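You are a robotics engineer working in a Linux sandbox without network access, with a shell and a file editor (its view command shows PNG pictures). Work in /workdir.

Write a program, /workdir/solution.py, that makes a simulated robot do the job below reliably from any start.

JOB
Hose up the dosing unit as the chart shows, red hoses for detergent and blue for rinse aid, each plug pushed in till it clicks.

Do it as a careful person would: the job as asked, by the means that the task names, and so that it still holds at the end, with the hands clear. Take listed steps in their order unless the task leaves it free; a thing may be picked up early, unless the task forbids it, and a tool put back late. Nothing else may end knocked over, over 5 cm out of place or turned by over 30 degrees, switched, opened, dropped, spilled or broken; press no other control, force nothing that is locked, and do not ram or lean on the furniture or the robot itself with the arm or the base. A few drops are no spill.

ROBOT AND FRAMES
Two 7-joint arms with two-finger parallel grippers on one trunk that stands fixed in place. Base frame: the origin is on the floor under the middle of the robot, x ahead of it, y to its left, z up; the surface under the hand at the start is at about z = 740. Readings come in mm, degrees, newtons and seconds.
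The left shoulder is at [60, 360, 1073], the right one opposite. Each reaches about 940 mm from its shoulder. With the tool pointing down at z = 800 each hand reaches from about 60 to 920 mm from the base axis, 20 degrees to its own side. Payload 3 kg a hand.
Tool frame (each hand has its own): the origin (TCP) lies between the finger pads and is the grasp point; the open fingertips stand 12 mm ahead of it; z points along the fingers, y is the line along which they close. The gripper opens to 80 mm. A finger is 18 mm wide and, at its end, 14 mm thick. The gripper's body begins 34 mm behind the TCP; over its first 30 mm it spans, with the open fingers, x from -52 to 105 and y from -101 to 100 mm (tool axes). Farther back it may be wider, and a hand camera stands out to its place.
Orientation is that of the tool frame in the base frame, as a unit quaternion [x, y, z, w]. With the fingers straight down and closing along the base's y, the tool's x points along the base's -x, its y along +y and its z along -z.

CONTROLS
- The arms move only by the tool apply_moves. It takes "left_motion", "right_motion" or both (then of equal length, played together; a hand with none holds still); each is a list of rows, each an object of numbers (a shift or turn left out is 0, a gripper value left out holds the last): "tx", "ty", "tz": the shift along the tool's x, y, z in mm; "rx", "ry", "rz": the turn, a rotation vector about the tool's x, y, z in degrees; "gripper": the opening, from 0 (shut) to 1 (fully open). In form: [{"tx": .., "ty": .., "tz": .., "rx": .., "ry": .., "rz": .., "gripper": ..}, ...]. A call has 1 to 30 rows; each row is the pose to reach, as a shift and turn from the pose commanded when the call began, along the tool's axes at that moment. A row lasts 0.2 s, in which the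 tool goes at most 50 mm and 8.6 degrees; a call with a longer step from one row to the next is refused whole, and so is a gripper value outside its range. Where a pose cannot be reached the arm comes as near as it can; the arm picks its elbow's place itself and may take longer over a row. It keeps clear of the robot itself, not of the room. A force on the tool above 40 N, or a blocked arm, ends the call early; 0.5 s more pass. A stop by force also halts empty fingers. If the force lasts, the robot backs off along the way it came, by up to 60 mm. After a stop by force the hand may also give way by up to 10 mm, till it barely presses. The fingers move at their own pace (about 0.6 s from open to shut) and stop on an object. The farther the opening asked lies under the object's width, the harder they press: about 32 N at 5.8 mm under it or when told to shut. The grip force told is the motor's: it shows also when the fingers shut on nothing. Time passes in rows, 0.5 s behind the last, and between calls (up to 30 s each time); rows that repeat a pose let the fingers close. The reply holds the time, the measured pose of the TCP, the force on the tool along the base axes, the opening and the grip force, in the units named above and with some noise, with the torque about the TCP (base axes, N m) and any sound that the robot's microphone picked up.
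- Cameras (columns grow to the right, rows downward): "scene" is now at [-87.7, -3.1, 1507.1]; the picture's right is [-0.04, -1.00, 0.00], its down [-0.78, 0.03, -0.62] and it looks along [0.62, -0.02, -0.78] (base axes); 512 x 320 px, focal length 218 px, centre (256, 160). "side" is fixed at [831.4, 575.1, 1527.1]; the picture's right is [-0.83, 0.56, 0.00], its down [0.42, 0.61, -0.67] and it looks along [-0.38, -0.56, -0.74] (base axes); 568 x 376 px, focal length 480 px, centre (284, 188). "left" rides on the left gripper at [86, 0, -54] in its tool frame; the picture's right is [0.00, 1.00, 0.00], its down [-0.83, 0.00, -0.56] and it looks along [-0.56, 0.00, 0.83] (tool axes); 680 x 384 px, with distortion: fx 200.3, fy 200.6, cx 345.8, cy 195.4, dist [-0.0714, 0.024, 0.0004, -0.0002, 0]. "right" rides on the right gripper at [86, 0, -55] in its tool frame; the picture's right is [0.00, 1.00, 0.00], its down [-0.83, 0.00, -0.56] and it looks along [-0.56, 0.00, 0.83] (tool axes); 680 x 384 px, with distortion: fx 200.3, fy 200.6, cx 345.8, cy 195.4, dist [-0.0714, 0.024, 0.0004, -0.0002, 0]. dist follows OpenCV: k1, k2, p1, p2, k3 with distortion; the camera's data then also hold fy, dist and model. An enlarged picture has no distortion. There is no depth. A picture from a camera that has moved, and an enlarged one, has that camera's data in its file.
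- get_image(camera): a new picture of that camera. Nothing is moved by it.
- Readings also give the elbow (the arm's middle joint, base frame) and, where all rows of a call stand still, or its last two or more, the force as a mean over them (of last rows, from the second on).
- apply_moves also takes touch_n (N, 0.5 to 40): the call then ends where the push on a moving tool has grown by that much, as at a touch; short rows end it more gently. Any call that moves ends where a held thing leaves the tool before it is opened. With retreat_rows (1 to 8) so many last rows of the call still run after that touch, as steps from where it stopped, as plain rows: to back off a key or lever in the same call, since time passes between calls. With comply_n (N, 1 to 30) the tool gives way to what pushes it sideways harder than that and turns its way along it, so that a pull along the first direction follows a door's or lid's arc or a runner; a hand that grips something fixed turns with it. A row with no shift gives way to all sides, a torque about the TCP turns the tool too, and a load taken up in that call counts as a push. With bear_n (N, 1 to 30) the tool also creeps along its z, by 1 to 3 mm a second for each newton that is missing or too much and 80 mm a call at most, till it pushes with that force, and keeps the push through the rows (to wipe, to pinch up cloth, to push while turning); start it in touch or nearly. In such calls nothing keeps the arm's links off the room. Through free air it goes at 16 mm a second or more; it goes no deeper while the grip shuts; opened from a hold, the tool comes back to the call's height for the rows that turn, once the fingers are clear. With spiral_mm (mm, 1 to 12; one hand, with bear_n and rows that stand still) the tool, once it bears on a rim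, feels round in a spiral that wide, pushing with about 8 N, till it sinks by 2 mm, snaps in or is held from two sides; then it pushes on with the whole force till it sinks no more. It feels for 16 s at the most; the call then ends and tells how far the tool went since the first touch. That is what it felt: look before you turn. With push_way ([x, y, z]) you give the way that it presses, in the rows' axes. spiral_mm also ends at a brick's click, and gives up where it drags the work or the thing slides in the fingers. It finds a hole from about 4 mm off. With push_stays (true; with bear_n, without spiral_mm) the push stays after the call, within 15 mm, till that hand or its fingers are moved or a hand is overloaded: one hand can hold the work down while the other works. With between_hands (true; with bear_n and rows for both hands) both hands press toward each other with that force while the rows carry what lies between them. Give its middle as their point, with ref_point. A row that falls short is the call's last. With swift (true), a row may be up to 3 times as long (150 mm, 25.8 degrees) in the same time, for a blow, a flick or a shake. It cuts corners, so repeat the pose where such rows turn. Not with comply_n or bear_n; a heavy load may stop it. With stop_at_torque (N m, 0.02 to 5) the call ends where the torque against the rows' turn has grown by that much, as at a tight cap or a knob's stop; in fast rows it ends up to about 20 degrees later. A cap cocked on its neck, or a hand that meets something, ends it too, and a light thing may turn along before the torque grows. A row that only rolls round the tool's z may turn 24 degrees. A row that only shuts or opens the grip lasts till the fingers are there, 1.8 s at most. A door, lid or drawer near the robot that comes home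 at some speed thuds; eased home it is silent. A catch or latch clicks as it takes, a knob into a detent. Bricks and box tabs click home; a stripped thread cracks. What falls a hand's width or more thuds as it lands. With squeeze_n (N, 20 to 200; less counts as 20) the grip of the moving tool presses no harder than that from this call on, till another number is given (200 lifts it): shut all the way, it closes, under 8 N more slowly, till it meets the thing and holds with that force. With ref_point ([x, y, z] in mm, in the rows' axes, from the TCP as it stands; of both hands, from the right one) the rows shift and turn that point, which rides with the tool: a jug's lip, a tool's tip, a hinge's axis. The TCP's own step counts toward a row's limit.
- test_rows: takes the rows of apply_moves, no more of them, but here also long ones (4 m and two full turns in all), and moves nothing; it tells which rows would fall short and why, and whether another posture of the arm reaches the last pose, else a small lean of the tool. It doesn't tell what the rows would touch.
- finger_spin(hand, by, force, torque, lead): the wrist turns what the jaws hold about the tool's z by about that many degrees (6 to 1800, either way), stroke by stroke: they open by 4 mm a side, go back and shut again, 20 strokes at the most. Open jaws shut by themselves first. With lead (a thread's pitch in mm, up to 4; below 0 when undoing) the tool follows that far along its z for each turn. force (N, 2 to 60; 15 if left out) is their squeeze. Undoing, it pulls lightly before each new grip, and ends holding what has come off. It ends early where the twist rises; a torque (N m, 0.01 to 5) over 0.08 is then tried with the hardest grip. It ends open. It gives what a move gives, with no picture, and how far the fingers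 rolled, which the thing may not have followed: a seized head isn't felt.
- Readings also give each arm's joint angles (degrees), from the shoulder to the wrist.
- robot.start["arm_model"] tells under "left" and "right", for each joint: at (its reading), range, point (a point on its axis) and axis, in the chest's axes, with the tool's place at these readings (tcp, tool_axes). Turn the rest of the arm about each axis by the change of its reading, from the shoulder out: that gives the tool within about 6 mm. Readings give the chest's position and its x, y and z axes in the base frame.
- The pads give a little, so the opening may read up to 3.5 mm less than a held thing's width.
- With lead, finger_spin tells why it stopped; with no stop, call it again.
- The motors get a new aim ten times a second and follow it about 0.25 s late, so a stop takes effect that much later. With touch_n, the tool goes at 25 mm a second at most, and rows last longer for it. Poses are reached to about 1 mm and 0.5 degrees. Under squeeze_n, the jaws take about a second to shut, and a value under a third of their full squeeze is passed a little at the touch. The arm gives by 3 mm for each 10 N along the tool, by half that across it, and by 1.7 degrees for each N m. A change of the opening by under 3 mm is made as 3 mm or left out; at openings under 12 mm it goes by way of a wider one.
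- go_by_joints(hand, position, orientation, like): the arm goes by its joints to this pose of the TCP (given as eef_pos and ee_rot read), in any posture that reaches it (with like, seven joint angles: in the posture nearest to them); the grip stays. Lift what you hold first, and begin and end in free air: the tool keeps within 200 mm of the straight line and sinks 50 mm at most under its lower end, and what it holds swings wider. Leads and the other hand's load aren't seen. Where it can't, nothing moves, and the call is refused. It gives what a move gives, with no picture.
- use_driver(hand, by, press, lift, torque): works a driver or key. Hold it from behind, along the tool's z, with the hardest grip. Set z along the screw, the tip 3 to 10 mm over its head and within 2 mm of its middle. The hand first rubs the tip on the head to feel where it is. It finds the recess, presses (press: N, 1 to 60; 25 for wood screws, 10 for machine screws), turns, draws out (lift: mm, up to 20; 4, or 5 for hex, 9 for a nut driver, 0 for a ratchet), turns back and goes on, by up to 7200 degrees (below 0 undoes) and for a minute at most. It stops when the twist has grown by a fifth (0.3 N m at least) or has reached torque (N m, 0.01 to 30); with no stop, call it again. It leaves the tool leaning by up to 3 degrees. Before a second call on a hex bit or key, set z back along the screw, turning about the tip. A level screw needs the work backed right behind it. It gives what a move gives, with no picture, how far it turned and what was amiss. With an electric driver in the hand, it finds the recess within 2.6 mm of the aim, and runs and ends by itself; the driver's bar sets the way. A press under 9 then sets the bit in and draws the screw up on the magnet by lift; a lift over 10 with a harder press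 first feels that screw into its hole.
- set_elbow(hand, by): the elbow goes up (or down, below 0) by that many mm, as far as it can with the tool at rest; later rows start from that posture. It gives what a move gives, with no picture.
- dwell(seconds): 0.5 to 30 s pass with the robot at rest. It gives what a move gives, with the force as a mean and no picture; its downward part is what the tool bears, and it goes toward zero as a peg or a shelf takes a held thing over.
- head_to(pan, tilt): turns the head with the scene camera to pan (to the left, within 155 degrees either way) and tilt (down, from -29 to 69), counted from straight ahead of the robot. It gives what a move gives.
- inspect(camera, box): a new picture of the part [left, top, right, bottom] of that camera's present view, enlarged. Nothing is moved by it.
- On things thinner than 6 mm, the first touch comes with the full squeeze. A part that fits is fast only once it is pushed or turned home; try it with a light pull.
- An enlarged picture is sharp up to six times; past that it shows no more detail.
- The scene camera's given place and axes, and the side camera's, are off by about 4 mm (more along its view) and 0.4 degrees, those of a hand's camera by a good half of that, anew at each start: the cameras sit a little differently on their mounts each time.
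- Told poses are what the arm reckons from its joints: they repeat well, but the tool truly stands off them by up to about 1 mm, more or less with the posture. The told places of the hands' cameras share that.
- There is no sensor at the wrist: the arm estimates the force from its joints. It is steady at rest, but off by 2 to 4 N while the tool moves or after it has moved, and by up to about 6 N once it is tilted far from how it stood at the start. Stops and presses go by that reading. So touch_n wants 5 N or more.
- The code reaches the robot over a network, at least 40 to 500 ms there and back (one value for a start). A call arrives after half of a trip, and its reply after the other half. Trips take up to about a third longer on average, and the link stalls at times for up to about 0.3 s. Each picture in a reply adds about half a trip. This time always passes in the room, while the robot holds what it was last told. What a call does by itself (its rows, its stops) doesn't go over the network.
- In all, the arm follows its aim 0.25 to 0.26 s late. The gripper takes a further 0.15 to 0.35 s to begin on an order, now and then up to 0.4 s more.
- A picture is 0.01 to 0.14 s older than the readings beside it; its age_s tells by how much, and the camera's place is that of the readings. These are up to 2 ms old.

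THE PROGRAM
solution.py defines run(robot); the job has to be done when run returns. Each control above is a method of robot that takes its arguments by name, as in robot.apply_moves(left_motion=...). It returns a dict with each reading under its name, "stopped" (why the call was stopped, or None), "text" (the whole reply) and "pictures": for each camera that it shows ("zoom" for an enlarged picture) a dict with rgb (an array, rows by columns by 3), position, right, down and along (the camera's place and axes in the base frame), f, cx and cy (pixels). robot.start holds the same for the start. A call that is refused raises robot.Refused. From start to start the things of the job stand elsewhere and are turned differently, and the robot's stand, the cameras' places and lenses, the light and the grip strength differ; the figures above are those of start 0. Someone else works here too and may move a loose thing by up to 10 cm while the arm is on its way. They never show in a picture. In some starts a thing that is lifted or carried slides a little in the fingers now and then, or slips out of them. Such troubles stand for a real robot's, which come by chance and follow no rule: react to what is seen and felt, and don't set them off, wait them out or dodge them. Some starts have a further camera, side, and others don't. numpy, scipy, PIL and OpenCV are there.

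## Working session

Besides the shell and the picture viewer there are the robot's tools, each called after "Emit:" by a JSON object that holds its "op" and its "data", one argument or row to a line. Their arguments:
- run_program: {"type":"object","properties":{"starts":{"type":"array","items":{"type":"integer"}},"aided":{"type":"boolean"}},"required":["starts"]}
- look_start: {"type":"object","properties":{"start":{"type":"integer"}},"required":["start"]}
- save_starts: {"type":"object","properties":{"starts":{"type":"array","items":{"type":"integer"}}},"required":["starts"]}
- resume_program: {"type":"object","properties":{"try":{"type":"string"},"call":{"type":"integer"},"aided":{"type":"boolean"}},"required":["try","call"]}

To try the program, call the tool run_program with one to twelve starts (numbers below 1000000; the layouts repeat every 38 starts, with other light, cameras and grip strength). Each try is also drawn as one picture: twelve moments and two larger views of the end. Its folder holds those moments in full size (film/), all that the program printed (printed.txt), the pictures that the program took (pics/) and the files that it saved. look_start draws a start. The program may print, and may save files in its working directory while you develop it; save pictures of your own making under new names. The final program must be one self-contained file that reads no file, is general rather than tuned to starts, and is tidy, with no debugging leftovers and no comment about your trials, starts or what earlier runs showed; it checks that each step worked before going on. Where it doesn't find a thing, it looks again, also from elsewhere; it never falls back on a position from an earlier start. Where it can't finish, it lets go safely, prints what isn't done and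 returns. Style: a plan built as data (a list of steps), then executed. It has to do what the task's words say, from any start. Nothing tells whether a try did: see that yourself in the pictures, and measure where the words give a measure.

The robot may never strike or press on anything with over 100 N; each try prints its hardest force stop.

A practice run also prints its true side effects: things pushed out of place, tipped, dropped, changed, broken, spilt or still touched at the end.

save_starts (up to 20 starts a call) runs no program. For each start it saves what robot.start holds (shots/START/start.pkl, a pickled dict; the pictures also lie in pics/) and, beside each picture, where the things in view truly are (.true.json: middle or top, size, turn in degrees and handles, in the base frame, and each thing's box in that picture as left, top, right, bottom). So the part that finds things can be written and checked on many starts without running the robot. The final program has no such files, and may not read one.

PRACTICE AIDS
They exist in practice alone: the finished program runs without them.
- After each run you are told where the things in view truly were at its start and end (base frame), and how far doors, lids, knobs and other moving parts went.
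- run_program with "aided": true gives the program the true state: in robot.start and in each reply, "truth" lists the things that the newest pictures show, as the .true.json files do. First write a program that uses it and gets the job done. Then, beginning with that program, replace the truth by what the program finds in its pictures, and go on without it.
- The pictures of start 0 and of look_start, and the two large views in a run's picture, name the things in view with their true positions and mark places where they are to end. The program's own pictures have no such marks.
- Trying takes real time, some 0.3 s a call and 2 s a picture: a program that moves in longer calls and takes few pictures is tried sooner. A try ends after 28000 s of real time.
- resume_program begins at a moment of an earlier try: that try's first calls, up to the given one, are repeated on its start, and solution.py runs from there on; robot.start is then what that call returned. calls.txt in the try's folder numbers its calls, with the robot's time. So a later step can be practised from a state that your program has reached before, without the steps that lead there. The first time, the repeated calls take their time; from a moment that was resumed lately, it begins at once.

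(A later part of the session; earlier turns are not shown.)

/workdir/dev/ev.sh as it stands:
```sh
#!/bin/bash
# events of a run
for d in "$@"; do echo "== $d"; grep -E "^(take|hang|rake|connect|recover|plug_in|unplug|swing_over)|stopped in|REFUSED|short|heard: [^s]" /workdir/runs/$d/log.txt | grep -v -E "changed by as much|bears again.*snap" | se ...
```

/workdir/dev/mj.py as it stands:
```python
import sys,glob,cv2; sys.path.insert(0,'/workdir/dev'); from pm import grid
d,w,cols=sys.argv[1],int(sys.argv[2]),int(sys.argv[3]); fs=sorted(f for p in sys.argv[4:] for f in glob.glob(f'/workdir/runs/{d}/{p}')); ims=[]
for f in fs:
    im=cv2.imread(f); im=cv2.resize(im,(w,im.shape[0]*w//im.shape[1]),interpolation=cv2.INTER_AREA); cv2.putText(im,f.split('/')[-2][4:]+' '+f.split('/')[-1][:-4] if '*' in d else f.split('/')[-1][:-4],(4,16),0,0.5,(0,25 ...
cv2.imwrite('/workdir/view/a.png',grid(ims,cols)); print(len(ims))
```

Emit:
{"op": "run_program", "data": {
  "starts": [144,182,114,152,125,136,127,118,148]
}}

```text
start 144: the program ran to its end; ended at 851 s after 485 calls; force stops 0; side effects: du hose a on the floor; du hose b on the floor; picture: runs/024_start144/film.png
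truly, at the start (base frame, mm): red hose middle [281.0, 117.0, 744.0]; red hose plug middle [278.0, 381.0, 748.0], turned -61.0 degrees; red hose plug middle [285.0, -146.0, 748.0], turned -78.0 degrees; blue hose middle [455.0, -114.0, 745.0]; blue hose plug middle [481.0, 138.0, 749.0], turned 72.0 degrees; blue hose plug middle [449.0, -371.0, 748.0], turned -130.0 degrees; red hose middle [453.0, 57.0, 748.0]; red hose plug middle [484.0, 314.0, 748.0], turned 44.0 degrees; red hose plug middle [365.0, -169.0, 748.0], turned 33.0 degrees; blue hose middle [461.0, 108.0, 745.0]; blue hose plug middle [467.0, 370.0, 748.0], turned -92.0 degrees; blue hose plug middle [422.0, -145.0, 750.0], turned 68.0 degrees; blanking plug middle [558.0, -235.0, 798.0], turned 90.0 degrees; hose chart middle [741.0, 109.0, 903.0], turned -93.0 degrees; stacking post middle [378.0, 480.0, 785.0], turned 90.0 degrees; stacking post middle [378.0, 538.0, 785.0], turned 90.0 degrees
truly, at the end (base frame, mm): red hose middle [566.0, 143.0, 984.0]; red hose plug middle [550.0, 245.0, 875.0], turned 145.0 degrees; red hose plug middle [548.0, 110.0, 838.0], turned -10.0 degrees; blue hose middle [634.0, -133.0, 908.0]; blue hose plug middle [548.0, -70.0, 838.0], turned -175.0 degrees; blue hose plug middle [558.0, -187.0, 798.0], turned 25.0 degrees; red hose middle [595.0, -123.0, 915.0]; red hose plug middle [548.0, 54.0, 838.0], turned -175.0 degrees; red hose plug middle [558.0, -283.0, 798.0], turned 35.0 degrees; blue hose middle [275.0, 293.0, 7.0]; blue hose plug middle [352.0, 431.0, 9.0], turned -173.0 degrees; blue hose plug middle [180.0, 424.0, 9.0], turned -178.0 degrees; blanking plug middle [558.0, -235.0, 798.0], turned 90.0 degrees; hose chart middle [741.0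, 109.0, 903.0], turned -93.0 degrees; stacking post middle [378.0, 480.0, 785.0], turned 90.0 degrees
No hose can be taken as seen from here.
No hose can be taken as seen from here.
No hose can be taken as seen from here.
No hose can be taken as seen from here.
No hose can be taken as seen from here.
No hose can be taken as seen from here.
Not done: the blue hose between rinse CAN and rinse IN.
0RSSSRSHS1H3

start 182: the program ran to its end; ended at 705 s after 496 calls; force stops 0; side effects: none; picture: runs/024_start182/film.png
truly, at the start (base frame, mm): red hose middle [281.0, 117.0, 744.0]; red hose plug middle [278.0, 381.0, 748.0], turned -61.0 degrees; red hose plug middle [285.0, -146.0, 748.0], turned -78.0 degrees; blue hose middle [455.0, -114.0, 745.0]; blue hose plug middle [481.0, 139.0, 749.0], turned 72.0 degrees; blue hose plug middle [449.0, -370.0, 748.0], turned -130.0 degrees; red hose middle [453.0, 57.0, 748.0]; red hose plug middle [483.0, 314.0, 748.0], turned 44.0 degrees; red hose plug middle [365.0, -169.0, 748.0], turned 33.0 degrees; blue hose middle [461.0, 109.0, 745.0]; blue hose plug middle [467.0, 370.0, 748.0], turned -92.0 degrees; blue hose plug middle [422.0, -145.0, 750.0], turned 68.0 degrees; blanking plug middle [558.0, -235.0, 798.0], turned 90.0 degrees; hose chart middle [740.0, 109.0, 903.0], turned -93.0 degrees
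truly, at the end (base frame, mm): red hose middle [593.0, 140.0, 972.0]; red hose plug middle [550.0, 245.0, 875.0], turned 145.0 degrees; red hose plug middle [548.0, 110.0, 838.0], turned -10.0 degrees; blue hose middle [603.0, -154.0, 936.0]; blue hose plug middle [548.0, -70.0, 838.0], turned -175.0 degrees; blue hose plug middle [558.0, -187.0, 798.0], turned 25.0 degrees; red hose middle [578.0, -123.0, 920.0]; red hose plug middle [548.0, 54.0, 838.0], turned 95.0 degrees; red hose plug middle [558.0, -283.0, 798.0], turned 35.0 degrees; blue hose middle [575.0, 149.0, 960.0]; blue hose plug middle [550.0, 325.0, 875.0], turned -128.0 degrees; blue hose plug middle [548.0, -14.0, 838.0], turned -10.0 degrees; blanking plug middle [558.0, -235.0, 798.0], turned 90.0 degrees; hose chart middle [740.0, 109.0, 903.0], turned -93.0 degrees; stacking post middle [378.0, 480.0, 785.0], turned 90.0 degrees
Trying anew: the hose no longer lies where it was seen.
All four hoses have clicked in and are seen in their sockets.
0R!RSSSS1H2H3

start 114: the program ran to its end; ended at 1123 s after 691 calls; force stops 0; side effects: none; picture: runs/024_start114/film.png
truly, at the start (base frame, mm): red hose middle [409.0, 113.0, 744.0]; red hose plug middle [397.0, 377.0, 748.0], turned -74.0 degrees; red hose plug middle [423.0, -151.0, 748.0], turned -95.0 degrees; blue hose middle [440.0, -25.0, 744.0]; blue hose plug middle [451.0, 239.0, 748.0], turned 14.0 degrees; blue hose plug middle [419.0, -287.0, 748.0], turned 49.0 degrees; red hose middle [525.0, -100.0, 746.0]; red hose plug middle [538.0, 162.0, 749.0], turned 83.0 degrees; red hose plug middle [516.0, -361.0, 748.0], turned -9.0 degrees; blue hose middle [519.0, 47.0, 746.0]; blue hose plug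 middle [554.0, 307.0, 748.0], turned 157.0 degrees; blue hose plug middle [481.0, -212.0, 748.0], turned 30.0 degrees; blanking plug middle [658.0, -235.0, 798.0], turned 90.0 degrees; stacking post middle [478.0, 480.0, 785.0], turned 90.0 degrees; hose chart middle [846.0, 19.0, 903.0], turned -105.0 degrees; orange marker peg middle [420.0, 509.0, 767.0], turned 90.0 degrees
truly, at the end (base frame, mm): red hose middle [662.0, 144.0, 985.0]; red hose plug middle [650.0, 245.0, 875.0], turned 145.0 degrees; red hose plug middle [648.0, 110.0, 838.0], turned -9.0 degrees; blue hose middle [697.0, -157.0, 939.0]; blue hose plug middle [648.0, -70.0, 838.0], turned -174.0 degrees; blue hose plug middle [658.0, -187.0, 798.0], turned 26.0 degrees; red hose middle [671.0, -129.0, 926.0]; red hose plug middle [648.0, 54.0, 838.0], turned -175.0 degrees; red hose plug middle [658.0, -283.0, 798.0], turned 35.0 degrees; blue hose middle [653.0, 141.0, 965.0]; blue hose plug middle [650.0, 325.0, 875.0], turned 142.0 degrees; blue hose plug middle [648.0, -14.0, 838.0], turned -10.0 degrees; blanking plug middle [658.0, -235.0, 798.0], turned 90.0 degrees; hose chart middle [846.0, 19.0, 903.0], turned -105.0 degrees; stacking post middle [478.0, 480.0, 785.0], turned 90.0 degrees
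All four hoses have clicked in and are seen in their sockets.
10SSSSSRSSSSSSSS3S2

start 152: the program ran to its end; ended at 964 s after 673 calls; force stops 0; side effects: none; picture: runs/024_start152/film.png
truly, at the start (base frame, mm): red hose middle [409.0, 113.0, 744.0]; red hose plug middle [397.0, 377.0, 748.0], turned -74.0 degrees; red hose plug middle [423.0, -151.0, 748.0], turned -95.0 degrees; blue hose middle [440.0, -25.0, 744.0]; blue hose plug middle [451.0, 239.0, 748.0], turned 14.0 degrees; blue hose plug middle [419.0, -287.0, 748.0], turned 49.0 degrees; red hose middle [524.0, -100.0, 746.0]; red hose plug middle [538.0, 161.0, 749.0], turned 83.0 degrees; red hose plug middle [516.0, -362.0, 748.0], turned -9.0 degrees; blue hose middle [519.0, 47.0, 746.0]; blue hose plug middle [554.0, 307.0, 748.0], turned 157.0 degrees; blue hose plug middle [481.0, -213.0, 748.0], turned 30.0 degrees; blanking plug middle [658.0, -235.0, 798.0], turned 90.0 degrees; stacking post middle [478.0, 480.0, 785.0], turned 90.0 degrees; hose chart middle [846.0, 19.0, 903.0], turned -105.0 degrees; stacking post middle [478.0, 538.0, 785.0], turned 90.0 degrees
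truly, at the end (base frame, mm): red hose middle [674.0, 143.0, 982.0]; red hose plug middle [650.0, 245.0, 875.0], turned 144.0 degrees; red hose plug middle [648.0, 110.0, 838.0], turned -10.0 degrees; blue hose middle [697.0, -157.0, 939.0]; blue hose plug middle [648.0, -70.0, 838.0], turned -175.0 degrees; blue hose plug middle [658.0, -187.0, 798.0], turned 25.0 degrees; red hose middle [664.0, -129.0, 927.0]; red hose plug middle [648.0, 54.0, 838.0], turned -175.0 degrees; red hose plug middle [658.0, -283.0, 798.0], turned 36.0 degrees; blue hose middle [662.0, 140.0, 964.0]; blue hose plug middle [650.0, 325.0, 875.0], turned 142.0 degrees; blue hose plug middle [648.0, -14.0, 838.0], turned -10.0 degrees; blanking plug middle [658.0, -235.0, 798.0], turned 90.0 degrees; hose chart middle [846.0, 19.0, 903.0], turned -105.0 degrees; stacking post middle [478.0, 480.0, 785.0], turned 90.0 degrees
All four hoses have clicked in and are seen in their sockets.
10RSSRSSSSSSSSSS2S3

start 125: the program ran to its end; ended at 545 s after 376 calls; force stops 0; side effects: none; picture: runs/024_start125/film.png
truly, at the start (base frame, mm): red hose middle [343.0, 63.0, 744.0]; red hose plug middle [341.0, 326.0, 748.0], turned -89.0 degrees; red hose plug middle [364.0, -200.0, 748.0], turned -79.0 degrees; blue hose middle [317.0, -96.0, 745.0]; blue hose plug middle [318.0, 168.0, 751.0], turned -175.0 degrees; blue hose plug middle [302.0, -360.0, 748.0], turned -40.0 degrees; red hose middle [435.0, -72.0, 744.0]; red hose plug middle [452.0, 190.0, 748.0], turned -39.0 degrees; red hose plug middle [422.0, -334.0, 748.0], turned -84.0 degrees; blue hose middle [483.0, 61.0, 744.0]; blue hose plug middle [476.0, 325.0, 748.0], turned -82.0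 degrees; blue hose plug middle [488.0, -204.0, 748.0], turned -84.0 degrees; blanking plug middle [558.0, -285.0, 798.0], turned 90.0 degrees; hose chart middle [726.0, -124.0, 903.0], turned -104.0 degrees; stacking post middle [378.0, 430.0, 785.0], turned 90.0 degrees; stacking post middle [378.0, 488.0, 785.0], turned 90.0 degrees
truly, at the end (base frame, mm): red hose middle [581.0, 93.0, 980.0]; red hose plug middle [550.0, 195.0, 875.0], turned 145.0 degrees; red hose plug middle [548.0, 60.0, 838.0], turned -10.0 degrees; blue hose middle [617.0, -202.0, 924.0]; blue hose plug middle [548.0, -120.0, 838.0], turned -174.0 degrees; blue hose plug middle [558.0, -237.0, 798.0], turned 25.0 degrees; red hose middle [590.0, -176.0, 919.0]; red hose plug middle [547.0, 4.0, 838.0], turned -175.0 degrees; red hose plug middle [558.0, -333.0, 798.0], turned 35.0 degrees; blue hose middle [567.0, 89.0, 962.0]; blue hose plug middle [550.0, 275.0, 875.0], turned 141.0 degrees; blue hose plug middle [549.0, -64.0, 838.0], turned -10.0 degrees; blanking plug middle [558.0, -286.0, 798.0], turned 90.0 degrees; hose chart middle [726.0, -124.0, 903.0], turned -104.0 degrees; stacking post middle [378.0, 430.0, 785.0], turned 90.0 degrees
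All four hoses have clicked in and are seen in their sockets.
01H3RSH2

start 136: the program ran to its end; ended at 570 s after 347 calls; force stops 0; side effects: none; picture: runs/024_start136/film.png
truly, at the start (base frame, mm): red hose middle [323.0, 110.0, 744.0]; red hose plug middle [310.0, 373.0, 748.0], turned -59.0 degrees; red hose plug middle [336.0, -153.0, 748.0], turned -76.0 degrees; blue hose middle [477.0, 81.0, 744.0]; blue hose plug middle [471.0, 345.0, 748.0], turned -80.0 degrees; blue hose plug middle [490.0, -183.0, 748.0], turned -80.0 degrees; red hose middle [437.0, -43.0, 744.0]; red hose plug middle [438.0, 220.0, 748.0], turned -63.0 degrees; red hose plug middle [436.0, -307.0, 748.0], turned -78.0 degrees; blue hose middle [386.0, 11.0, 744.0]; blue hose plug middle [398.0, 274.0, 748.0], turned -64.0 degrees; blue hose plug middle [374.0, -252.0, 748.0], turned -82.0 degrees; blanking plug middle [558.0, -235.0, 798.0], turned 90.0 degrees; stacking post middle [378.0, 480.0, 785.0], turned 90.0 degrees; hose chart middle [729.0, 81.0, 903.0], turned -85.0 degrees; stacking post middle [378.0, 538.0, 785.0], turned 90.0 degrees
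truly, at the end (base frame, mm): red hose middle [565.0, 144.0, 985.0]; red hose plug middle [550.0, 245.0, 875.0], turned 145.0 degrees; red hose plug middle [548.0, 110.0, 838.0], turned -10.0 degrees; blue hose middle [547.0, 144.0, 962.0]; blue hose plug middle [550.0, 325.0, 875.0], turned 52.0 degrees; blue hose plug middle [549.0, -14.0, 838.0], turned -10.0 degrees; red hose middle [593.0, -124.0, 914.0]; red hose plug middle [548.0, 54.0, 838.0], turned 95.0 degrees; red hose plug middle [558.0, -283.0, 798.0], turned 36.0 degrees; blue hose middle [623.0, -148.0, 920.0]; blue hose plug middle [548.0, -70.0, 838.0], turned -175.0 degrees; blue hose plug middle [558.0, -187.0, 798.0], turned 25.0 degrees; blanking plug middle [558.0, -235.0, 798.0], turned 90.0 degrees; hose chart middle [729.0, 81.0, 903.0], turned -85.0 degrees; stacking post middle [378.0, 480.0, 785.0], turned 90.0 degrees
All four hoses have clicked in and are seen in their sockets.
01H3RH2

start 127: the program ran to its end; ended at 1528 s after 1040 calls; force stops 0; side effects: none; picture: runs/024_start127/film.png
truly, at the start (base frame, mm): red hose middle [284.0, -47.0, 744.0]; red hose plug middle [291.0, 217.0, 748.0], turned -63.0 degrees; red hose plug middle [278.0, -310.0, 748.0], turned -80.0 degrees; blue hose middle [449.0, -138.0, 744.0]; blue hose plug middle [476.0, 125.0, 748.0], turned 36.0 degrees; blue hose plug middle [405.0, -398.0, 748.0], turned 41.0 degrees; red hose middle [407.0, 9.0, 748.0]; red hose plug middle [434.0, 270.0, 748.0], turned -112.0 degrees; red hose plug middle [372.0, -252.0, 748.0], turned 26.0 degrees; blue hose middle [394.0, 137.0, 744.0]; blue hose plug middle [374.0, 400.0, 748.0], turned -76.0 degrees; blue hose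 plug middle [420.0, -127.0, 748.0], turned -87.0 degrees; blanking plug middle [558.0, -235.0, 798.0], turned 90.0 degrees; hose chart middle [740.0, 100.0, 903.0], turned -94.0 degrees; cross divider middle [585.0, 567.0, 771.0], turned -90.0 degrees; stacking post middle [378.0, 480.0, 785.0], turned 90.0 degrees
truly, at the end (base frame, mm): red hose middle [577.0, 143.0, 981.0]; red hose plug middle [550.0, 245.0, 875.0], turned 145.0 degrees; red hose plug middle [548.0, 110.0, 838.0], turned -10.0 degrees; blue hose middle [564.0, 140.0, 964.0]; blue hose plug middle [550.0, 325.0, 875.0], turned 142.0 degrees; blue hose plug middle [548.0, -14.0, 838.0], turned -10.0 degrees; red hose middle [573.0, -126.0, 926.0]; red hose plug middle [548.0, 54.0, 838.0], turned -175.0 degrees; red hose plug middle [558.0, -283.0, 798.0], turned 35.0 degrees; blue hose middle [617.0, -152.0, 925.0]; blue hose plug middle [548.0, -70.0, 838.0], turned -175.0 degrees; blue hose plug middle [558.0, -187.0, 798.0], turned 25.0 degrees; blanking plug middle [558.0, -235.0, 798.0], turned 90.0 degrees; hose chart middle [740.0, 100.0, 903.0], turned -94.0 degrees; stacking post middle [378.0, 480.0, 785.0], turned 90.0 degrees
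Trying anew: a finger came down on something.
Trying anew: a finger came down on something.
Trying anew: a finger came down on something.
Trying anew: a finger came down on something.
Trying anew: stopped in row 1 (left hand): the held thing left the tool.
Trying anew: a finger came down on something.
Trying anew: a finger came down on something.
Trying anew: a finger came down on something.
Trying anew: a plug has shifted in the fingers.
Trying anew: a plug has shifted in the fingers.
Trying anew: a finger came down on something.
Trying anew: a finger came down on something.
All four hoses have clicked in and are seen in their sockets.
0SHSSRRS!S!S!S!RSH!HS!S!S!SS1!S1!SS!S!S1S23

start 118: the program ran to its end; ended at 510 s after 364 calls; force stops 0; side effects: none; picture: runs/024_start118/film.png
truly, at the start (base frame, mm): red hose middle [491.0, -20.0, 745.0]; red hose plug middle [538.0, 240.0, 748.0], turned 19.0 degrees; red hose plug middle [425.0, -273.0, 749.0], turned 71.0 degrees; blue hose middle [438.0, -98.0, 744.0]; blue hose plug middle [423.0, 161.0, 748.0], turned 6.0 degrees; blue hose plug middle [464.0, -357.0, 748.0], turned 103.0 degrees; red hose middle [563.0, -189.0, 744.0]; red hose plug middle [582.0, 74.0, 748.0], turned -66.0 degrees; red hose plug middle [544.0, -452.0, 748.0], turned -83.0 degrees; blue hose middle [502.0, -86.0, 746.0]; blue hose plug middle [487.0, 178.0, 748.0], turned 81.0 degrees; blue hose plug middle [508.0, -349.0, 748.0], turned 15.0 degrees; blanking plug middle [658.0, -335.0, 798.0], turned 90.0 degrees; stacking post middle [478.0, 380.0, 785.0], turned 90.0 degrees; hose chart middle [860.0, -17.0, 903.0], turned -107.0 degrees; stacking post middle [478.0, 438.0, 785.0], turned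 90.0 degrees
truly, at the end (base frame, mm): red hose middle [707.0, 46.0, 965.0]; red hose plug middle [650.0, 145.0, 875.0], turned 144.0 degrees; red hose plug middle [648.0, 10.0, 838.0], turned -10.0 degrees; blue hose middle [668.0, 40.0, 962.0]; blue hose plug middle [650.0, 225.0, 875.0], turned 142.0 degrees; blue hose plug middle [648.0, -114.0, 838.0], turned -10.0 degrees; red hose middle [679.0, -225.0, 924.0]; red hose plug middle [648.0, -46.0, 838.0], turned -175.0 degrees; red hose plug middle [658.0, -383.0, 798.0], turned 35.0 degrees; blue hose middle [702.0, -255.0, 936.0]; blue hose plug middle [648.0, -170.0, 838.0], turned -175.0 degrees; blue hose plug middle [658.0, -287.0, 798.0], turned 25.0 degrees; blanking plug middle [658.0, -335.0, 798.0], turned 90.0 degrees; hose chart middle [860.0, -17.0, 903.0], turned -107.0 degrees; stacking post middle [478.0, 380.0, 785.0], turned 90.0 degrees
All four hoses have clicked in and are seen in their sockets.
1SH02H3

start 148: the program ran to its end; ended at 533 s after 358 calls; force stops 0; side effects: none; picture: runs/024_start148/film.png
truly, at the start (base frame, mm): red hose middle [361.0, 142.0, 744.0]; red hose plug middle [389.0, 402.0, 748.0], turned 29.0 degrees; red hose plug middle [309.0, -114.0, 748.0], turned -101.0 degrees; blue hose middle [373.0, -31.0, 746.0]; blue hose plug middle [306.0, 222.0, 748.0], turned -44.0 degrees; blue hose plug middle [378.0, -290.0, 748.0], turned -106.0 degrees; red hose middle [430.0, -66.0, 745.0]; red hose plug middle [441.0, 197.0, 749.0], turned 88.0 degrees; red hose plug middle [419.0, -329.0, 748.0], turned -75.0 degrees; blue hose middle [449.0, 52.0, 744.0]; blue hose plug middle [411.0, 313.0, 748.0], turned -73.0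 degrees; blue hose plug middle [487.0, -209.0, 748.0], turned -65.0 degrees; blanking plug middle [558.0, -235.0, 798.0], turned 90.0 degrees; hose chart middle [774.0, -101.0, 903.0], turned -101.0 degrees
truly, at the end (base frame, mm): red hose middle [582.0, 141.0, 978.0]; red hose plug middle [550.0, 245.0, 875.0], turned 145.0 degrees; red hose plug middle [548.0, 110.0, 838.0], turned -10.0 degrees; blue hose middle [609.0, -153.0, 932.0]; blue hose plug middle [548.0, -70.0, 838.0], turned -175.0 degrees; blue hose plug middle [558.0, -187.0, 798.0], turned 26.0 degrees; red hose middle [582.0, -125.0, 923.0]; red hose plug middle [548.0, 54.0, 838.0], turned -175.0 degrees; red hose plug middle [558.0, -283.0, 798.0], turned 35.0 degrees; blue hose middle [561.0, 148.0, 964.0]; blue hose plug middle [550.0, 325.0, 875.0], turned -128.0 degrees; blue hose plug middle [548.0, -14.0, 838.0], turned -99.0 degrees; blanking plug middle [558.0, -235.0, 798.0], turned 90.0 degrees; hose chart middle [774.0, -101.0, 903.0], turned -101.0 degrees; stacking post middle [378.0, 480.0, 785.0], turned 90.0 degrees
Trying anew: stopped in row 2 (left hand): the held thing left the tool.
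All four hoses have clicked in and are seen in their sockets.
10H3H!H2
```

```bash
cd /workdir && dev/ev.sh 024_start144 | head -60; ls runs/024_start144; python dev/mj.py '024_start144' 640 3 'd*_top.jpg'
```

```text
== 024_start144
connect  
take left (([278.2, 381.5, 748.5]), ([-0., 1., 0.]), 17, (43, 0, 1, 10, 0, 0))
take right (([ 284.5, -143.7, 748.5]), ([ 0., -1., 0.]), 17, (43, 0, 1, 10, 0, 0))
plug_in left detergent CAN -35
plug_in right detergent IN -10
 #70 119s apply r [539.1 109.8 853.4] q[ 99 53 -54 114 -20 12 96] g16.4 F[1 1 1] ['bear_n'] stopped in row 3 (right hand): it sank and bears again, or is held from two sides; the commanded pose is now t the right tool went since t
rake_out left [ 479.3 -242.4 743. ]
take right (([ 417.7, -142.8, 748.5]), ([-0.3, -1. , 0. ]), 17, (0, 0, 1, 0, 6, 0))
swing_over right (([ 333.3, -112.1, 748.5]), ([-0.6, -0.8, 0. ]), 17, (0, 0, 1, 0, 6, 0)) 
take right (([ 331.5, -115.7, 748.5]), ([-0.6, -0.8, 0. ]), 17, (0, 0, 1, 0, 0, 0))
swing_over right (([ 318.3, -131.8, 748.5]), ([-0.4, -0.9, 0. ]), 17, (0, 0, 1, 0, 0, 0)) 
take right (([ 436.4, -355.3, 748.5]), ([ 0.1, -1. , 0. ]), 17, (0, 0, 1, 0, 0, 0))
swing_over right (([ 393.3, -355.1, 748.5]), ([-0.1, -1. , 0. ]), 17, (0, 0, 1, 0, 0, 0)) 
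rake_out left [ 421.1 -249.7 743. ]
take right (([ 355.7, -188.5, 748.5]), ([-0.3, -0.9, 0. ]), 17, (0, 12, 1, 0, 0, 0))
swing_over right (([ 423.3, -206.1, 748.5]), ([-0.1, -1. , 0. ]), 17, (0, 12, 1, 0, 0, 0)) 
take right (([ 377.2, -366.1, 748.5]), ([ 0.3, -1. , 0. ]), 17, (20, 0, 1, 0, 0, 0))
hang right (([ 298. , -239.4, 748.5]), ([-0.1, -1. , 0. ]), 17, (20, 0, 1, 0, 0, 0))
 #264 462s dwell heard: thud, thud
take left (([383.2, 269.5, 748.5]), ([0.4, 0.9, 0. ]), 17, (20, 0, 1, 0, 6, 0))
swing_over left (([318.3, 282.5, 748.5]), ([0., 1., 0.]), 17, (20, 0, 1, 0, 6, 0)) 
connect  
take left (([318.5, 285.3, 748.5]), ([0., 1., 0.]), 17, (43, 0, 1, 10, 0, 0))
take right (([ 297.8, -238.2, 748.5]), ([-0., -1., 0.]), 17, (43, 0, 1, 10, 0, 0))
plug_in right BOILER 25
plug_in left rinse OUT 5
take right (([ 417.1, -150.5, 748.5]), ([ 0.3, -1. , 0. ]), 17, (-20, 0, 1, 0, 0, 0))
hang right (([ 357.9, -269.5, 748.5]), ([ 0., -1., 0.]), 17, (-20, 0, 1, 0, 0, 0))
connect  
take left (([369.7, 249.2, 748.5]), ([0.1, 1. , 0. ]), 17, (43, 0, 1, 10, 0, 0))
take right (([ 357.4, -273.3, 748.5]), ([ 0., -1., 0.]), 17, (43, 0, 1, 10, 0, 0))
plug_in right TANK 35
plug_in left detergent OUT 5
calls.txt
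d01_top.jpg
d02_top.jpg
d03_top.jpg
d04_top.jpg
d05_top.jpg
d06_top.jpg
d07_top.jpg
d08_top.jpg
d09_edge0.jpg
d10_top.jpg
d11_top.jpg
d12_top.jpg
d13_edge0.jpg
d14_top.jpg
d15_top.jpg
d16_top.jpg
d17_top.jpg
d18_top.jpg
d19_top.jpg
d20_top.jpg
film
film.png
log.txt
pics
printed.txt
s01.pkl
s02.pkl
s03.pkl
s04.pkl
s05.pkl
s06.pkl
s07.pkl
s08.pkl
s10.pkl
s11.pkl
s12.pkl
s14.pkl
s15.pkl
s16.pkl
s17.pkl
s18.pkl
s19.pkl
s20.pkl
solution.py
18
```

View /workdir/view/a.png

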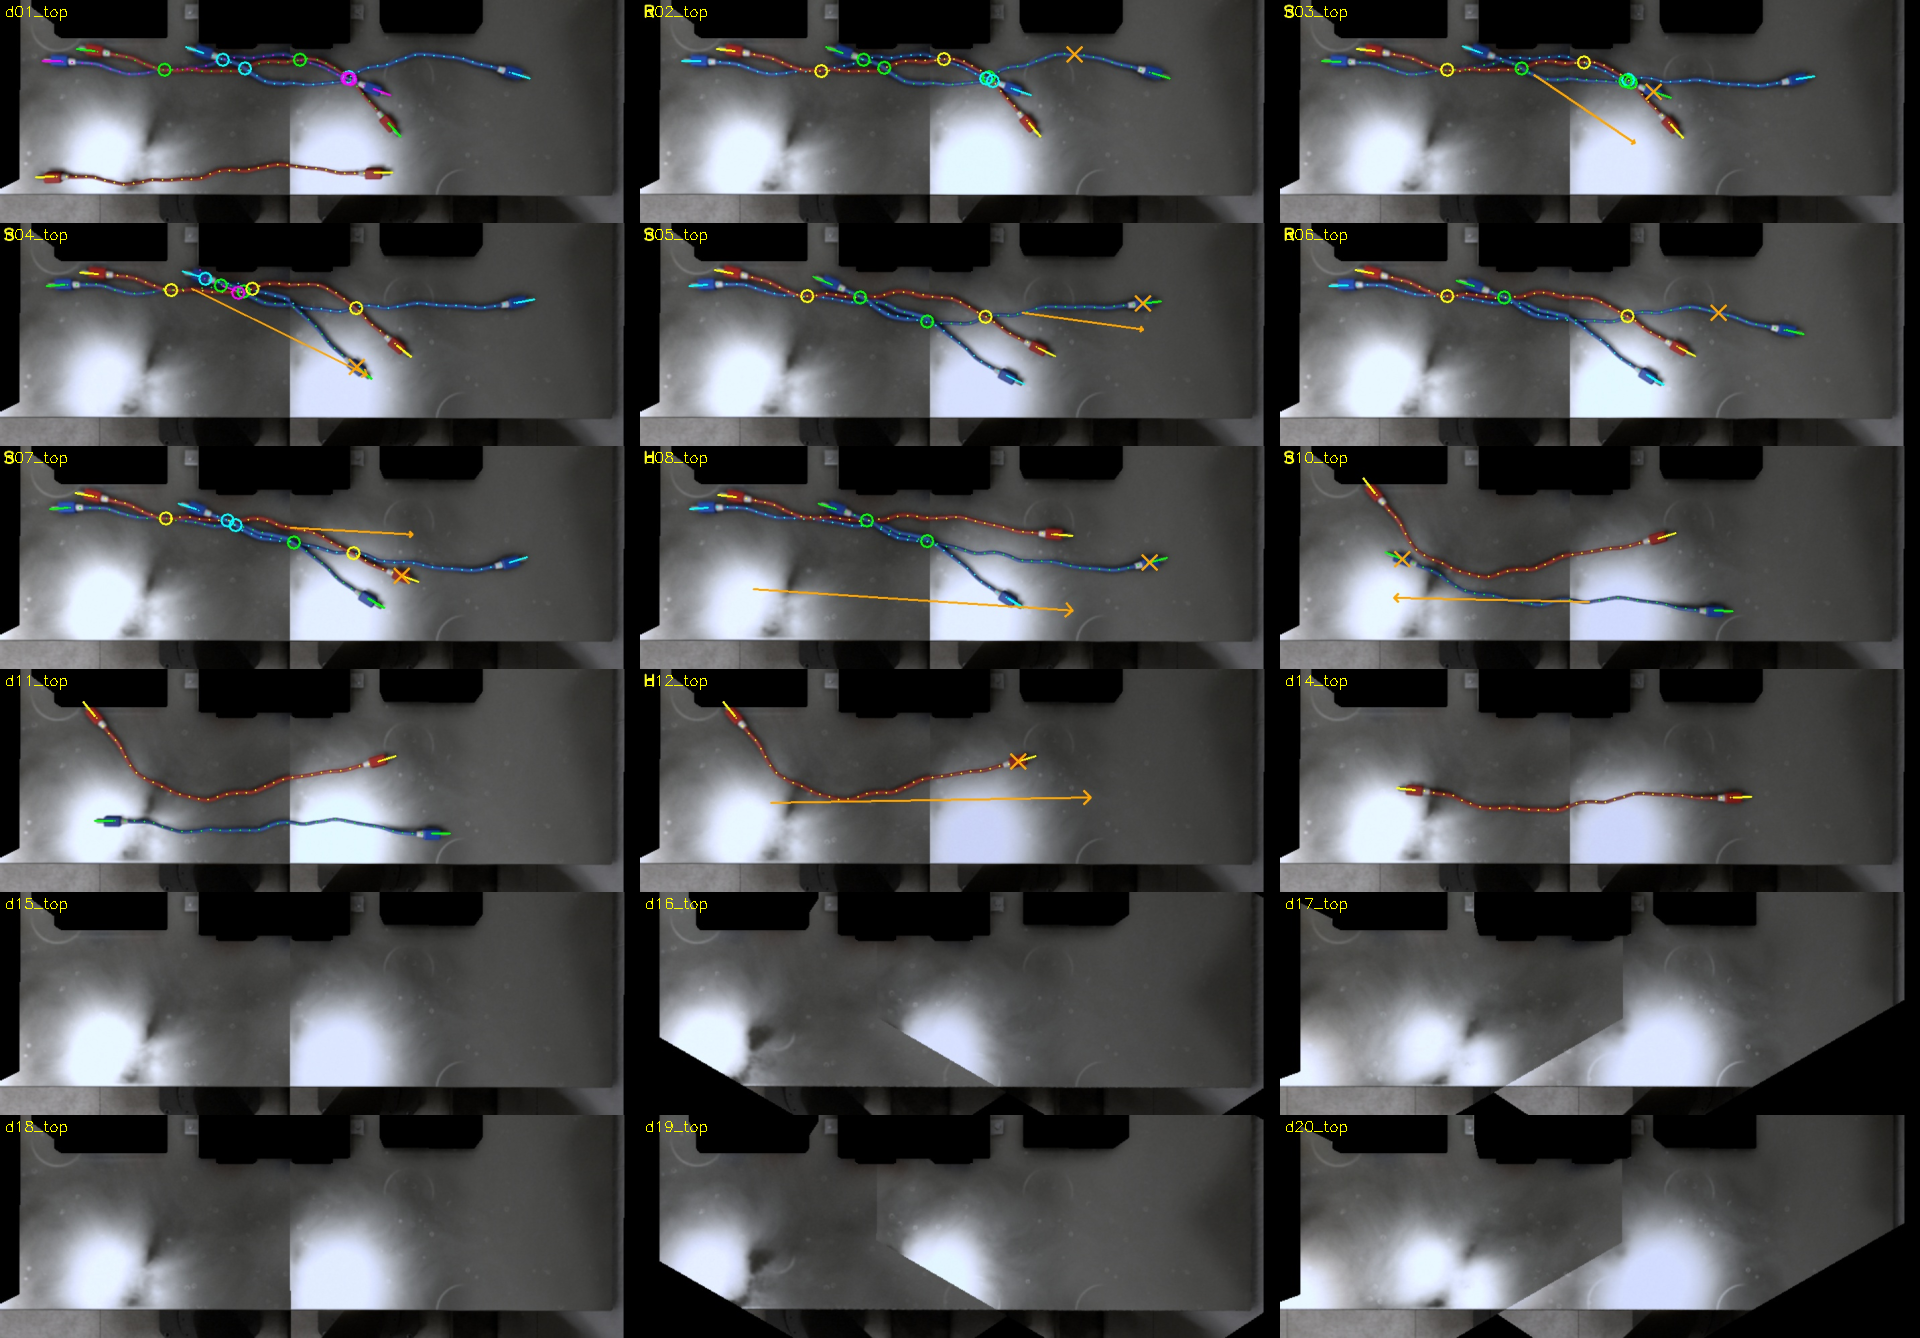

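```bash
cd /workdir && cat src/50_rig.py src/20_see.py; grep -n "EDGE\|WALL" src/30_unit.py | head -3; grep -n "inspect" runs/024_start144/calls.txt | sed -n 1,200p | awk '{print $1,$2}' | tr '\n' ';' | cut -c1-1500; ls runs/024_start144/pics | wc -l; sed -n 250,262p runs/024_start144/calls.txt | cut -c1-150
```

```text
class Trouble(Exception):
    """A move or a step did not come out as meant."""


class Rig:
    """The robot with its latest readings, and the ways to move and to look."""

    def __init__(self, robot):
        self.robot, self.readings = robot, robot.start
        self.arms = {hand: Arm(robot.start, hand) for hand in HANDS}
        self.mounts = {hand: np.zeros(6) for hand in HANDS}
        self.lenses = {hand: self.lens(hand, robot.start["pictures"][hand]) for hand in HANDS}
        self.wall = -560.0
        self.random = np.random.default_rng(0)

    def lens(self, hand, picture):
        place, rot = self.pose(hand)
        axes = np.array([picture[k] for k in ("right", "down", "along")]) @ rot
        return (np.array(picture["position"]) - place) @ rot, axes, picture["f"], vec(picture["cx"], picture["cy"])

    def pose(self, hand):
        return vec(*self.readings[hand + "_eef_pos"]), Rotation.from_quat(self.readings[hand + "_ee_rot"]).as_matrix()

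    def joints(self, hand):
        return vec(*self.readings[hand + "_joint angles"])

    def gap(self, hand):
        return self.readings[hand + "_finger_gap"]

    def call(self, control, **arguments):
        reply = getattr(self.robot, control)(**arguments)
        if "left_eef_pos" in reply:
            self.readings = reply
        return reply

    def look(self, hand, box):
        picture = self.call("inspect", camera=hand, box=[int(v) for v in box])["pictures"]["zoom"]
        return View(picture, hand, self.pose(hand)[1]).correct(self.mounts[hand])

    def look_at(self, hand, point, radius):
        """An enlarged picture of what lies within about `radius` of a point."""
        (place, rot), (offset, axes, focal, centre) = self.pose(hand), self.lenses[hand]
        local = axes @ ((point - place) @ rot - offset)
        half = np.clip(focal * radius / local[2], 32, 190) * vec(680 / 384, 1)
        middle = np.clip(local[:2] / local[2] * focal + centre, half, vec(680, 384) - half)
        return self.look(hand, [*(middle - half), *(middle + half)])

    def grip(self, hand, opening):
        return self.call("apply_moves", **{hand + "_motion": [{"gripper": min(1, opening / 80)}] * 2})

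    def glide(self, goals, step=30, opening=None, exact=True, **options):
        """Moves each given hand in a straight line to its pose; with options, a stop is the caller's to read."""
        for _ in range(4):
            ways = {}
            for hand, (place, rot) in goals.items():
                now, axes = self.pose(hand)
                ways[hand] = np.append((place - now) @ axes, Rotation.from_matrix(axes.T @ rot).as_rotvec(degrees=True))
            count = max(1, *(math.ceil(max(np.linalg.norm(w[:3]) / step, np.linalg.norm(w[3:]) / 7)) for w in ways.values()))
            extra = {} if opening is None else {"gripper": opening / 80}
            rows = {hand + "_motion": [dict(zip(("tx", "ty", "tz", "rx", "ry", "rz"), (way * i / count).tolist()), **extra)
                                       for i in range(1, min(count, 30) + 1)] for hand, way in ways.items()}
            reply = self.call("apply_moves", **rows, **options)
            if options:
                return reply
            if reply["stopped"]:
                raise Trouble(reply["stopped"])
            if all(self.has_reached(hand, *goal) for hand, goal in goals.items()) or (not exact and count <= 30):
                return reply
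        raise Trouble("an arm fell short of its pose")

    def has_reached(self, hand, place, rot):
        now, axes = self.pose(hand)
        return np.linalg.norm(now - place) < 4 and Rotation.from_matrix(axes.T @ rot).magnitude() < math.radians(2.5)

    def strain(self, hand, q):
        """How bad each posture is: near a joint's limit, the wall, the table, the trunk or a singularity."""
        arm = self.arms[hand]
        points = arm.forward(q)[2]
        elbow, wrist = points[:, 3], points[:, 5]
        margin = np.minimum(q - arm.low, arm.high - q)
        slack = np.linalg.svd(arm.jacobian(q)[2], compute_uv=False)[:, -1]
        return (4 * np.exp(-margin / vec(10, 10, 10, 3, 10, 10, 10)).sum(1) + 3 * np.exp(-slack / 0.08)
                + np.exp((self.wall + 185 - elbow[:, 1]) / 15) + np.exp((self.wall + 165 - wrist[:, 1]) / 15)
                + np.exp((1200 - elbow[:, 2]) / 60) + np.exp((90 - SIDE[hand] * elbow[:, 1]) / 50)
                + np.linalg.norm(q - vec(10, 10, 0, 135, 0, 55, 0), axis=1) / 200)

    def posture(self, hand, place, rot, like=None):
        """The least strained posture for a pose, near a given one if asked; None if there is none."""
        arm, scatter = self.arms[hand], self.random.normal(size=(120, 7)) * [40, 30, 40, 20, 90, 30, 90]
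        q, reached = arm.inverse(place, rot, arm.home + scatter if like is None else like + scatter * np.linspace(0, 0.7, 120)[:, None])
        if not reached.any():
            return None
        q = q[reached]
        return q[(self.strain(hand, q) + (0 if like is None else ((q - like) ** 2).sum(1) / 1000)).argmin()]

    def route(self, hand, goal, spread):
        """Postures on the way to a goal posture that keep the TCP on the straight line at the least strain."""
        arm, start = self.arms[hand], self.joints(hand)
        ends = arm.forward(np.array([start, goal]))[0]
        legs = math.ceil(max(np.abs(goal - start).max() / 45, np.linalg.norm(ends[1] - ends[0]) / 250, 0.1))
        paths, costs = start[None, None], np.zeros(1)
        for share in np.arange(1, legs + 1) / legs:
            layer = goal[None]
            if share < 1:
                seeds = start + (goal - start) * share + self.random.normal(size=(150, 7)) * spread * self.random.random((150, 1))
                layer, reached = arm.inverse(ends[0] + (ends[1] - ends[0]) * share, None, seeds, 15)
                layer = layer[reached] if reached.any() else layer
            total = costs[:, None] + ((layer[None] - paths[:, -1, None]) ** 2).sum(2) / 2000 + self.strain(hand, layer)
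            paths, costs = np.concatenate([paths[total.argmin(0)], layer[:, None]], 1), total.min(0)
        return paths[0, 1:]

    def swing(self, hand, place, rot, like=None):
        """Takes a hand through free air to a pose by the joints, in a good posture or one like the given."""
        arm = self.arms[hand]
        for spread in (15, 25, 35):
            goal = self.posture(hand, place, rot, like)
            if goal is None:
                raise Trouble("a pose is out of reach")
            try:
                for q in self.route(hand, goal, spread):
                    tcp, axes = arm.forward(q)[:2]
                    reply = self.call("go_by_joints", hand=hand, position=tcp[0].tolist(), like=q.tolist(),
                                      orientation=Rotation.from_matrix(axes[0]).as_quat().tolist())
                    if reply["stopped"]:
                        raise Trouble(reply["stopped"])
                break
            except self.robot.Refused:
                continue
        if not self.has_reached(hand, place, rot):
            self.glide({hand: (place, rot)}, exact=False)


class View:
    """An enlarged picture from a hand camera, white-balanced, with that camera's pose."""

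    def __init__(self, picture, hand, tool):
        self.hand, self.tool = hand, tool
        self.told = np.array(picture["position"], float), np.array([picture[k] for k in ("right", "down", "along")])
        self.place, self.axes = self.told
        self.focal, self.centre = picture["f"], vec(picture["cx"], picture["cy"])
        self.rgb = picture["rgb"].astype(np.float32)
        grey = self.rgb[::3, ::3].reshape(-1, 3)
        top = grey.max(1)
        grey = grey[(np.ptp(grey, axis=1) < 0.3 * top) & (top > 40) & (top < 240)]
        if len(grey) > 200:
            self.rgb /= np.median(grey / grey.mean(1, keepdims=True), axis=0)

    def correct(self, mount):
        """Applies the camera's mounting error: a shift (mm) and a turn (degrees) in tool axes."""
        self.place = self.told[0] + self.tool @ mount[:3]
        self.axes = self.told[1] @ Rotation.from_rotvec(self.tool @ mount[3:], degrees=True).as_matrix().T
        return self

    def pixel(self, points):
        local = (points - self.place) @ self.axes.T
        return local[..., :2] / np.maximum(local[..., 2:], 1) * self.focal + self.centre

    def ground(self, pixel, z):
        """The point at height z that a pixel shows."""
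        ray = np.append((pixel - self.centre) / self.focal, 1) @ self.axes
        return self.place + ray * (z - self.place[2]) / ray[2]

    def sample(self, grid):
        """The colours seen at a grid of points, and which of the points are in the picture."""
        uv = self.pixel(grid).astype(np.float32)
        inside = ((uv >= 0) & (uv <= vec(*self.rgb.shape[1::-1]) - 1)).all(-1)
        return cv2.remap(self.rgb, uv, None, cv2.INTER_LINEAR, borderMode=cv2.BORDER_REPLICATE), inside


def excess(rgb, colour):
    """By how much red, or blue, outweighs the other colours in each pixel."""
    r, g, b = np.moveaxis(rgb, -1, 0)
    return r - np.maximum(g, b) if colour == "red" else b - np.maximum(r, (r + g) / 2)


def tint(rgb, colour):
    """How surely each pixel is red, or blue, from 0 to 1."""
    return np.clip((excess(rgb, colour) / (rgb.max(-1) + 20) - 0.15) / 0.25, 0, 1)


def level_grid(low, high, z, step):
    x, y = np.meshgrid(np.arange(low[0], high[0], step), np.arange(low[1], high[1], step), indexing="ij")
    return np.stack([x, y, np.full_like(x, z)], -1)


12:EDGE, WALL = -300, -580
13:SURROUNDINGS = [(-275, 100, 422, 700, 825), (85, 200, -350, 450, 1070), (-500, 200, WALL - 100, WALL, 1500)]
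2:2 1.7;3:3 2.3;5:5 6.9;6:6 7.4;7:7 8.1;8:8 8.7;10:10 13.1;11:11 13.7;12:12 14.3;13:13 14.8;15:15 17.9;16:16 18.5;17:17 19.1;18:18 19.6;21:21 24.5;22:22 25.1;23:23 26.9;24:24 27.5;30:30 37.6;38:38 55.9;46:46 69.9;47:47 70.5;52:52 78.7;62:62 98.4;68:68 108.4;72:72 120.5;87:87 149.7;88:88 150.2;89:89 151.7;90:90 152.3;97:97 164.4;107:107 184.8;108:108 185.3;109:109 186.7;115:115 197.6;136:136 232.9;137:137 233.5;138:138 235.2;139:139 235.8;144:144 245.7;164:164 280.5;165:165 281.0;166:166 282.4;173:173 295.6;196:196 336.5;197:197 337.0;204:204 349.2;215:215 371.1;216:216 371.7;217:217 373.0;218:218 373.6;224:224 383.7;244:244 419.9;245:245 420.5;246:246 421.9;252:252 433.7;270:270 472.5;279:279 487.9;280:280 488.5;286:286 499.5;306:306 535.1;307:307 535.7;313:313 545.8;321:321 560.7;329:329 575.3;330:330 575.8;336:336 586.1;347:347 607.5;352:352 615.9;367:367 645.1;368:368 645.7;375:375 658.4;391:391 691.6;402:402 710.7;403:403 711.2;409:409 721.3;417:417 735.2;425:425 749.6;426:426 750.2;431:431 758.5;441:441 778.0;446:446 789.6;460:460 817.6;461:461 818.2;464:464 822.6;465:465 823.1;470:470 831.1;471:471 831.7;474:474 836.1;475:475 836.7;478:478 841.0;479:479 841.6;484:484 849.7;485:485 850.3;
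196
250 431.6 s go_by_joints
251 433.3 s apply_moves
252 433.7 s inspect
253 436.2 s apply_moves
254 439.0 s apply_moves
255 441.5 s apply_moves
256 443.2 s apply_moves
257 444.5 s apply_moves
258 445.8 s apply_moves
259 447.8 s go_by_joints
260 449.5 s go_by_joints
261 451.4 s go_by_joints
262 453.5 s go_by_joints
```

```bash
cd /workdir && python dev/mj.py '024_start127' 480 4 'd*_top.jpg'
```

```text
32
```

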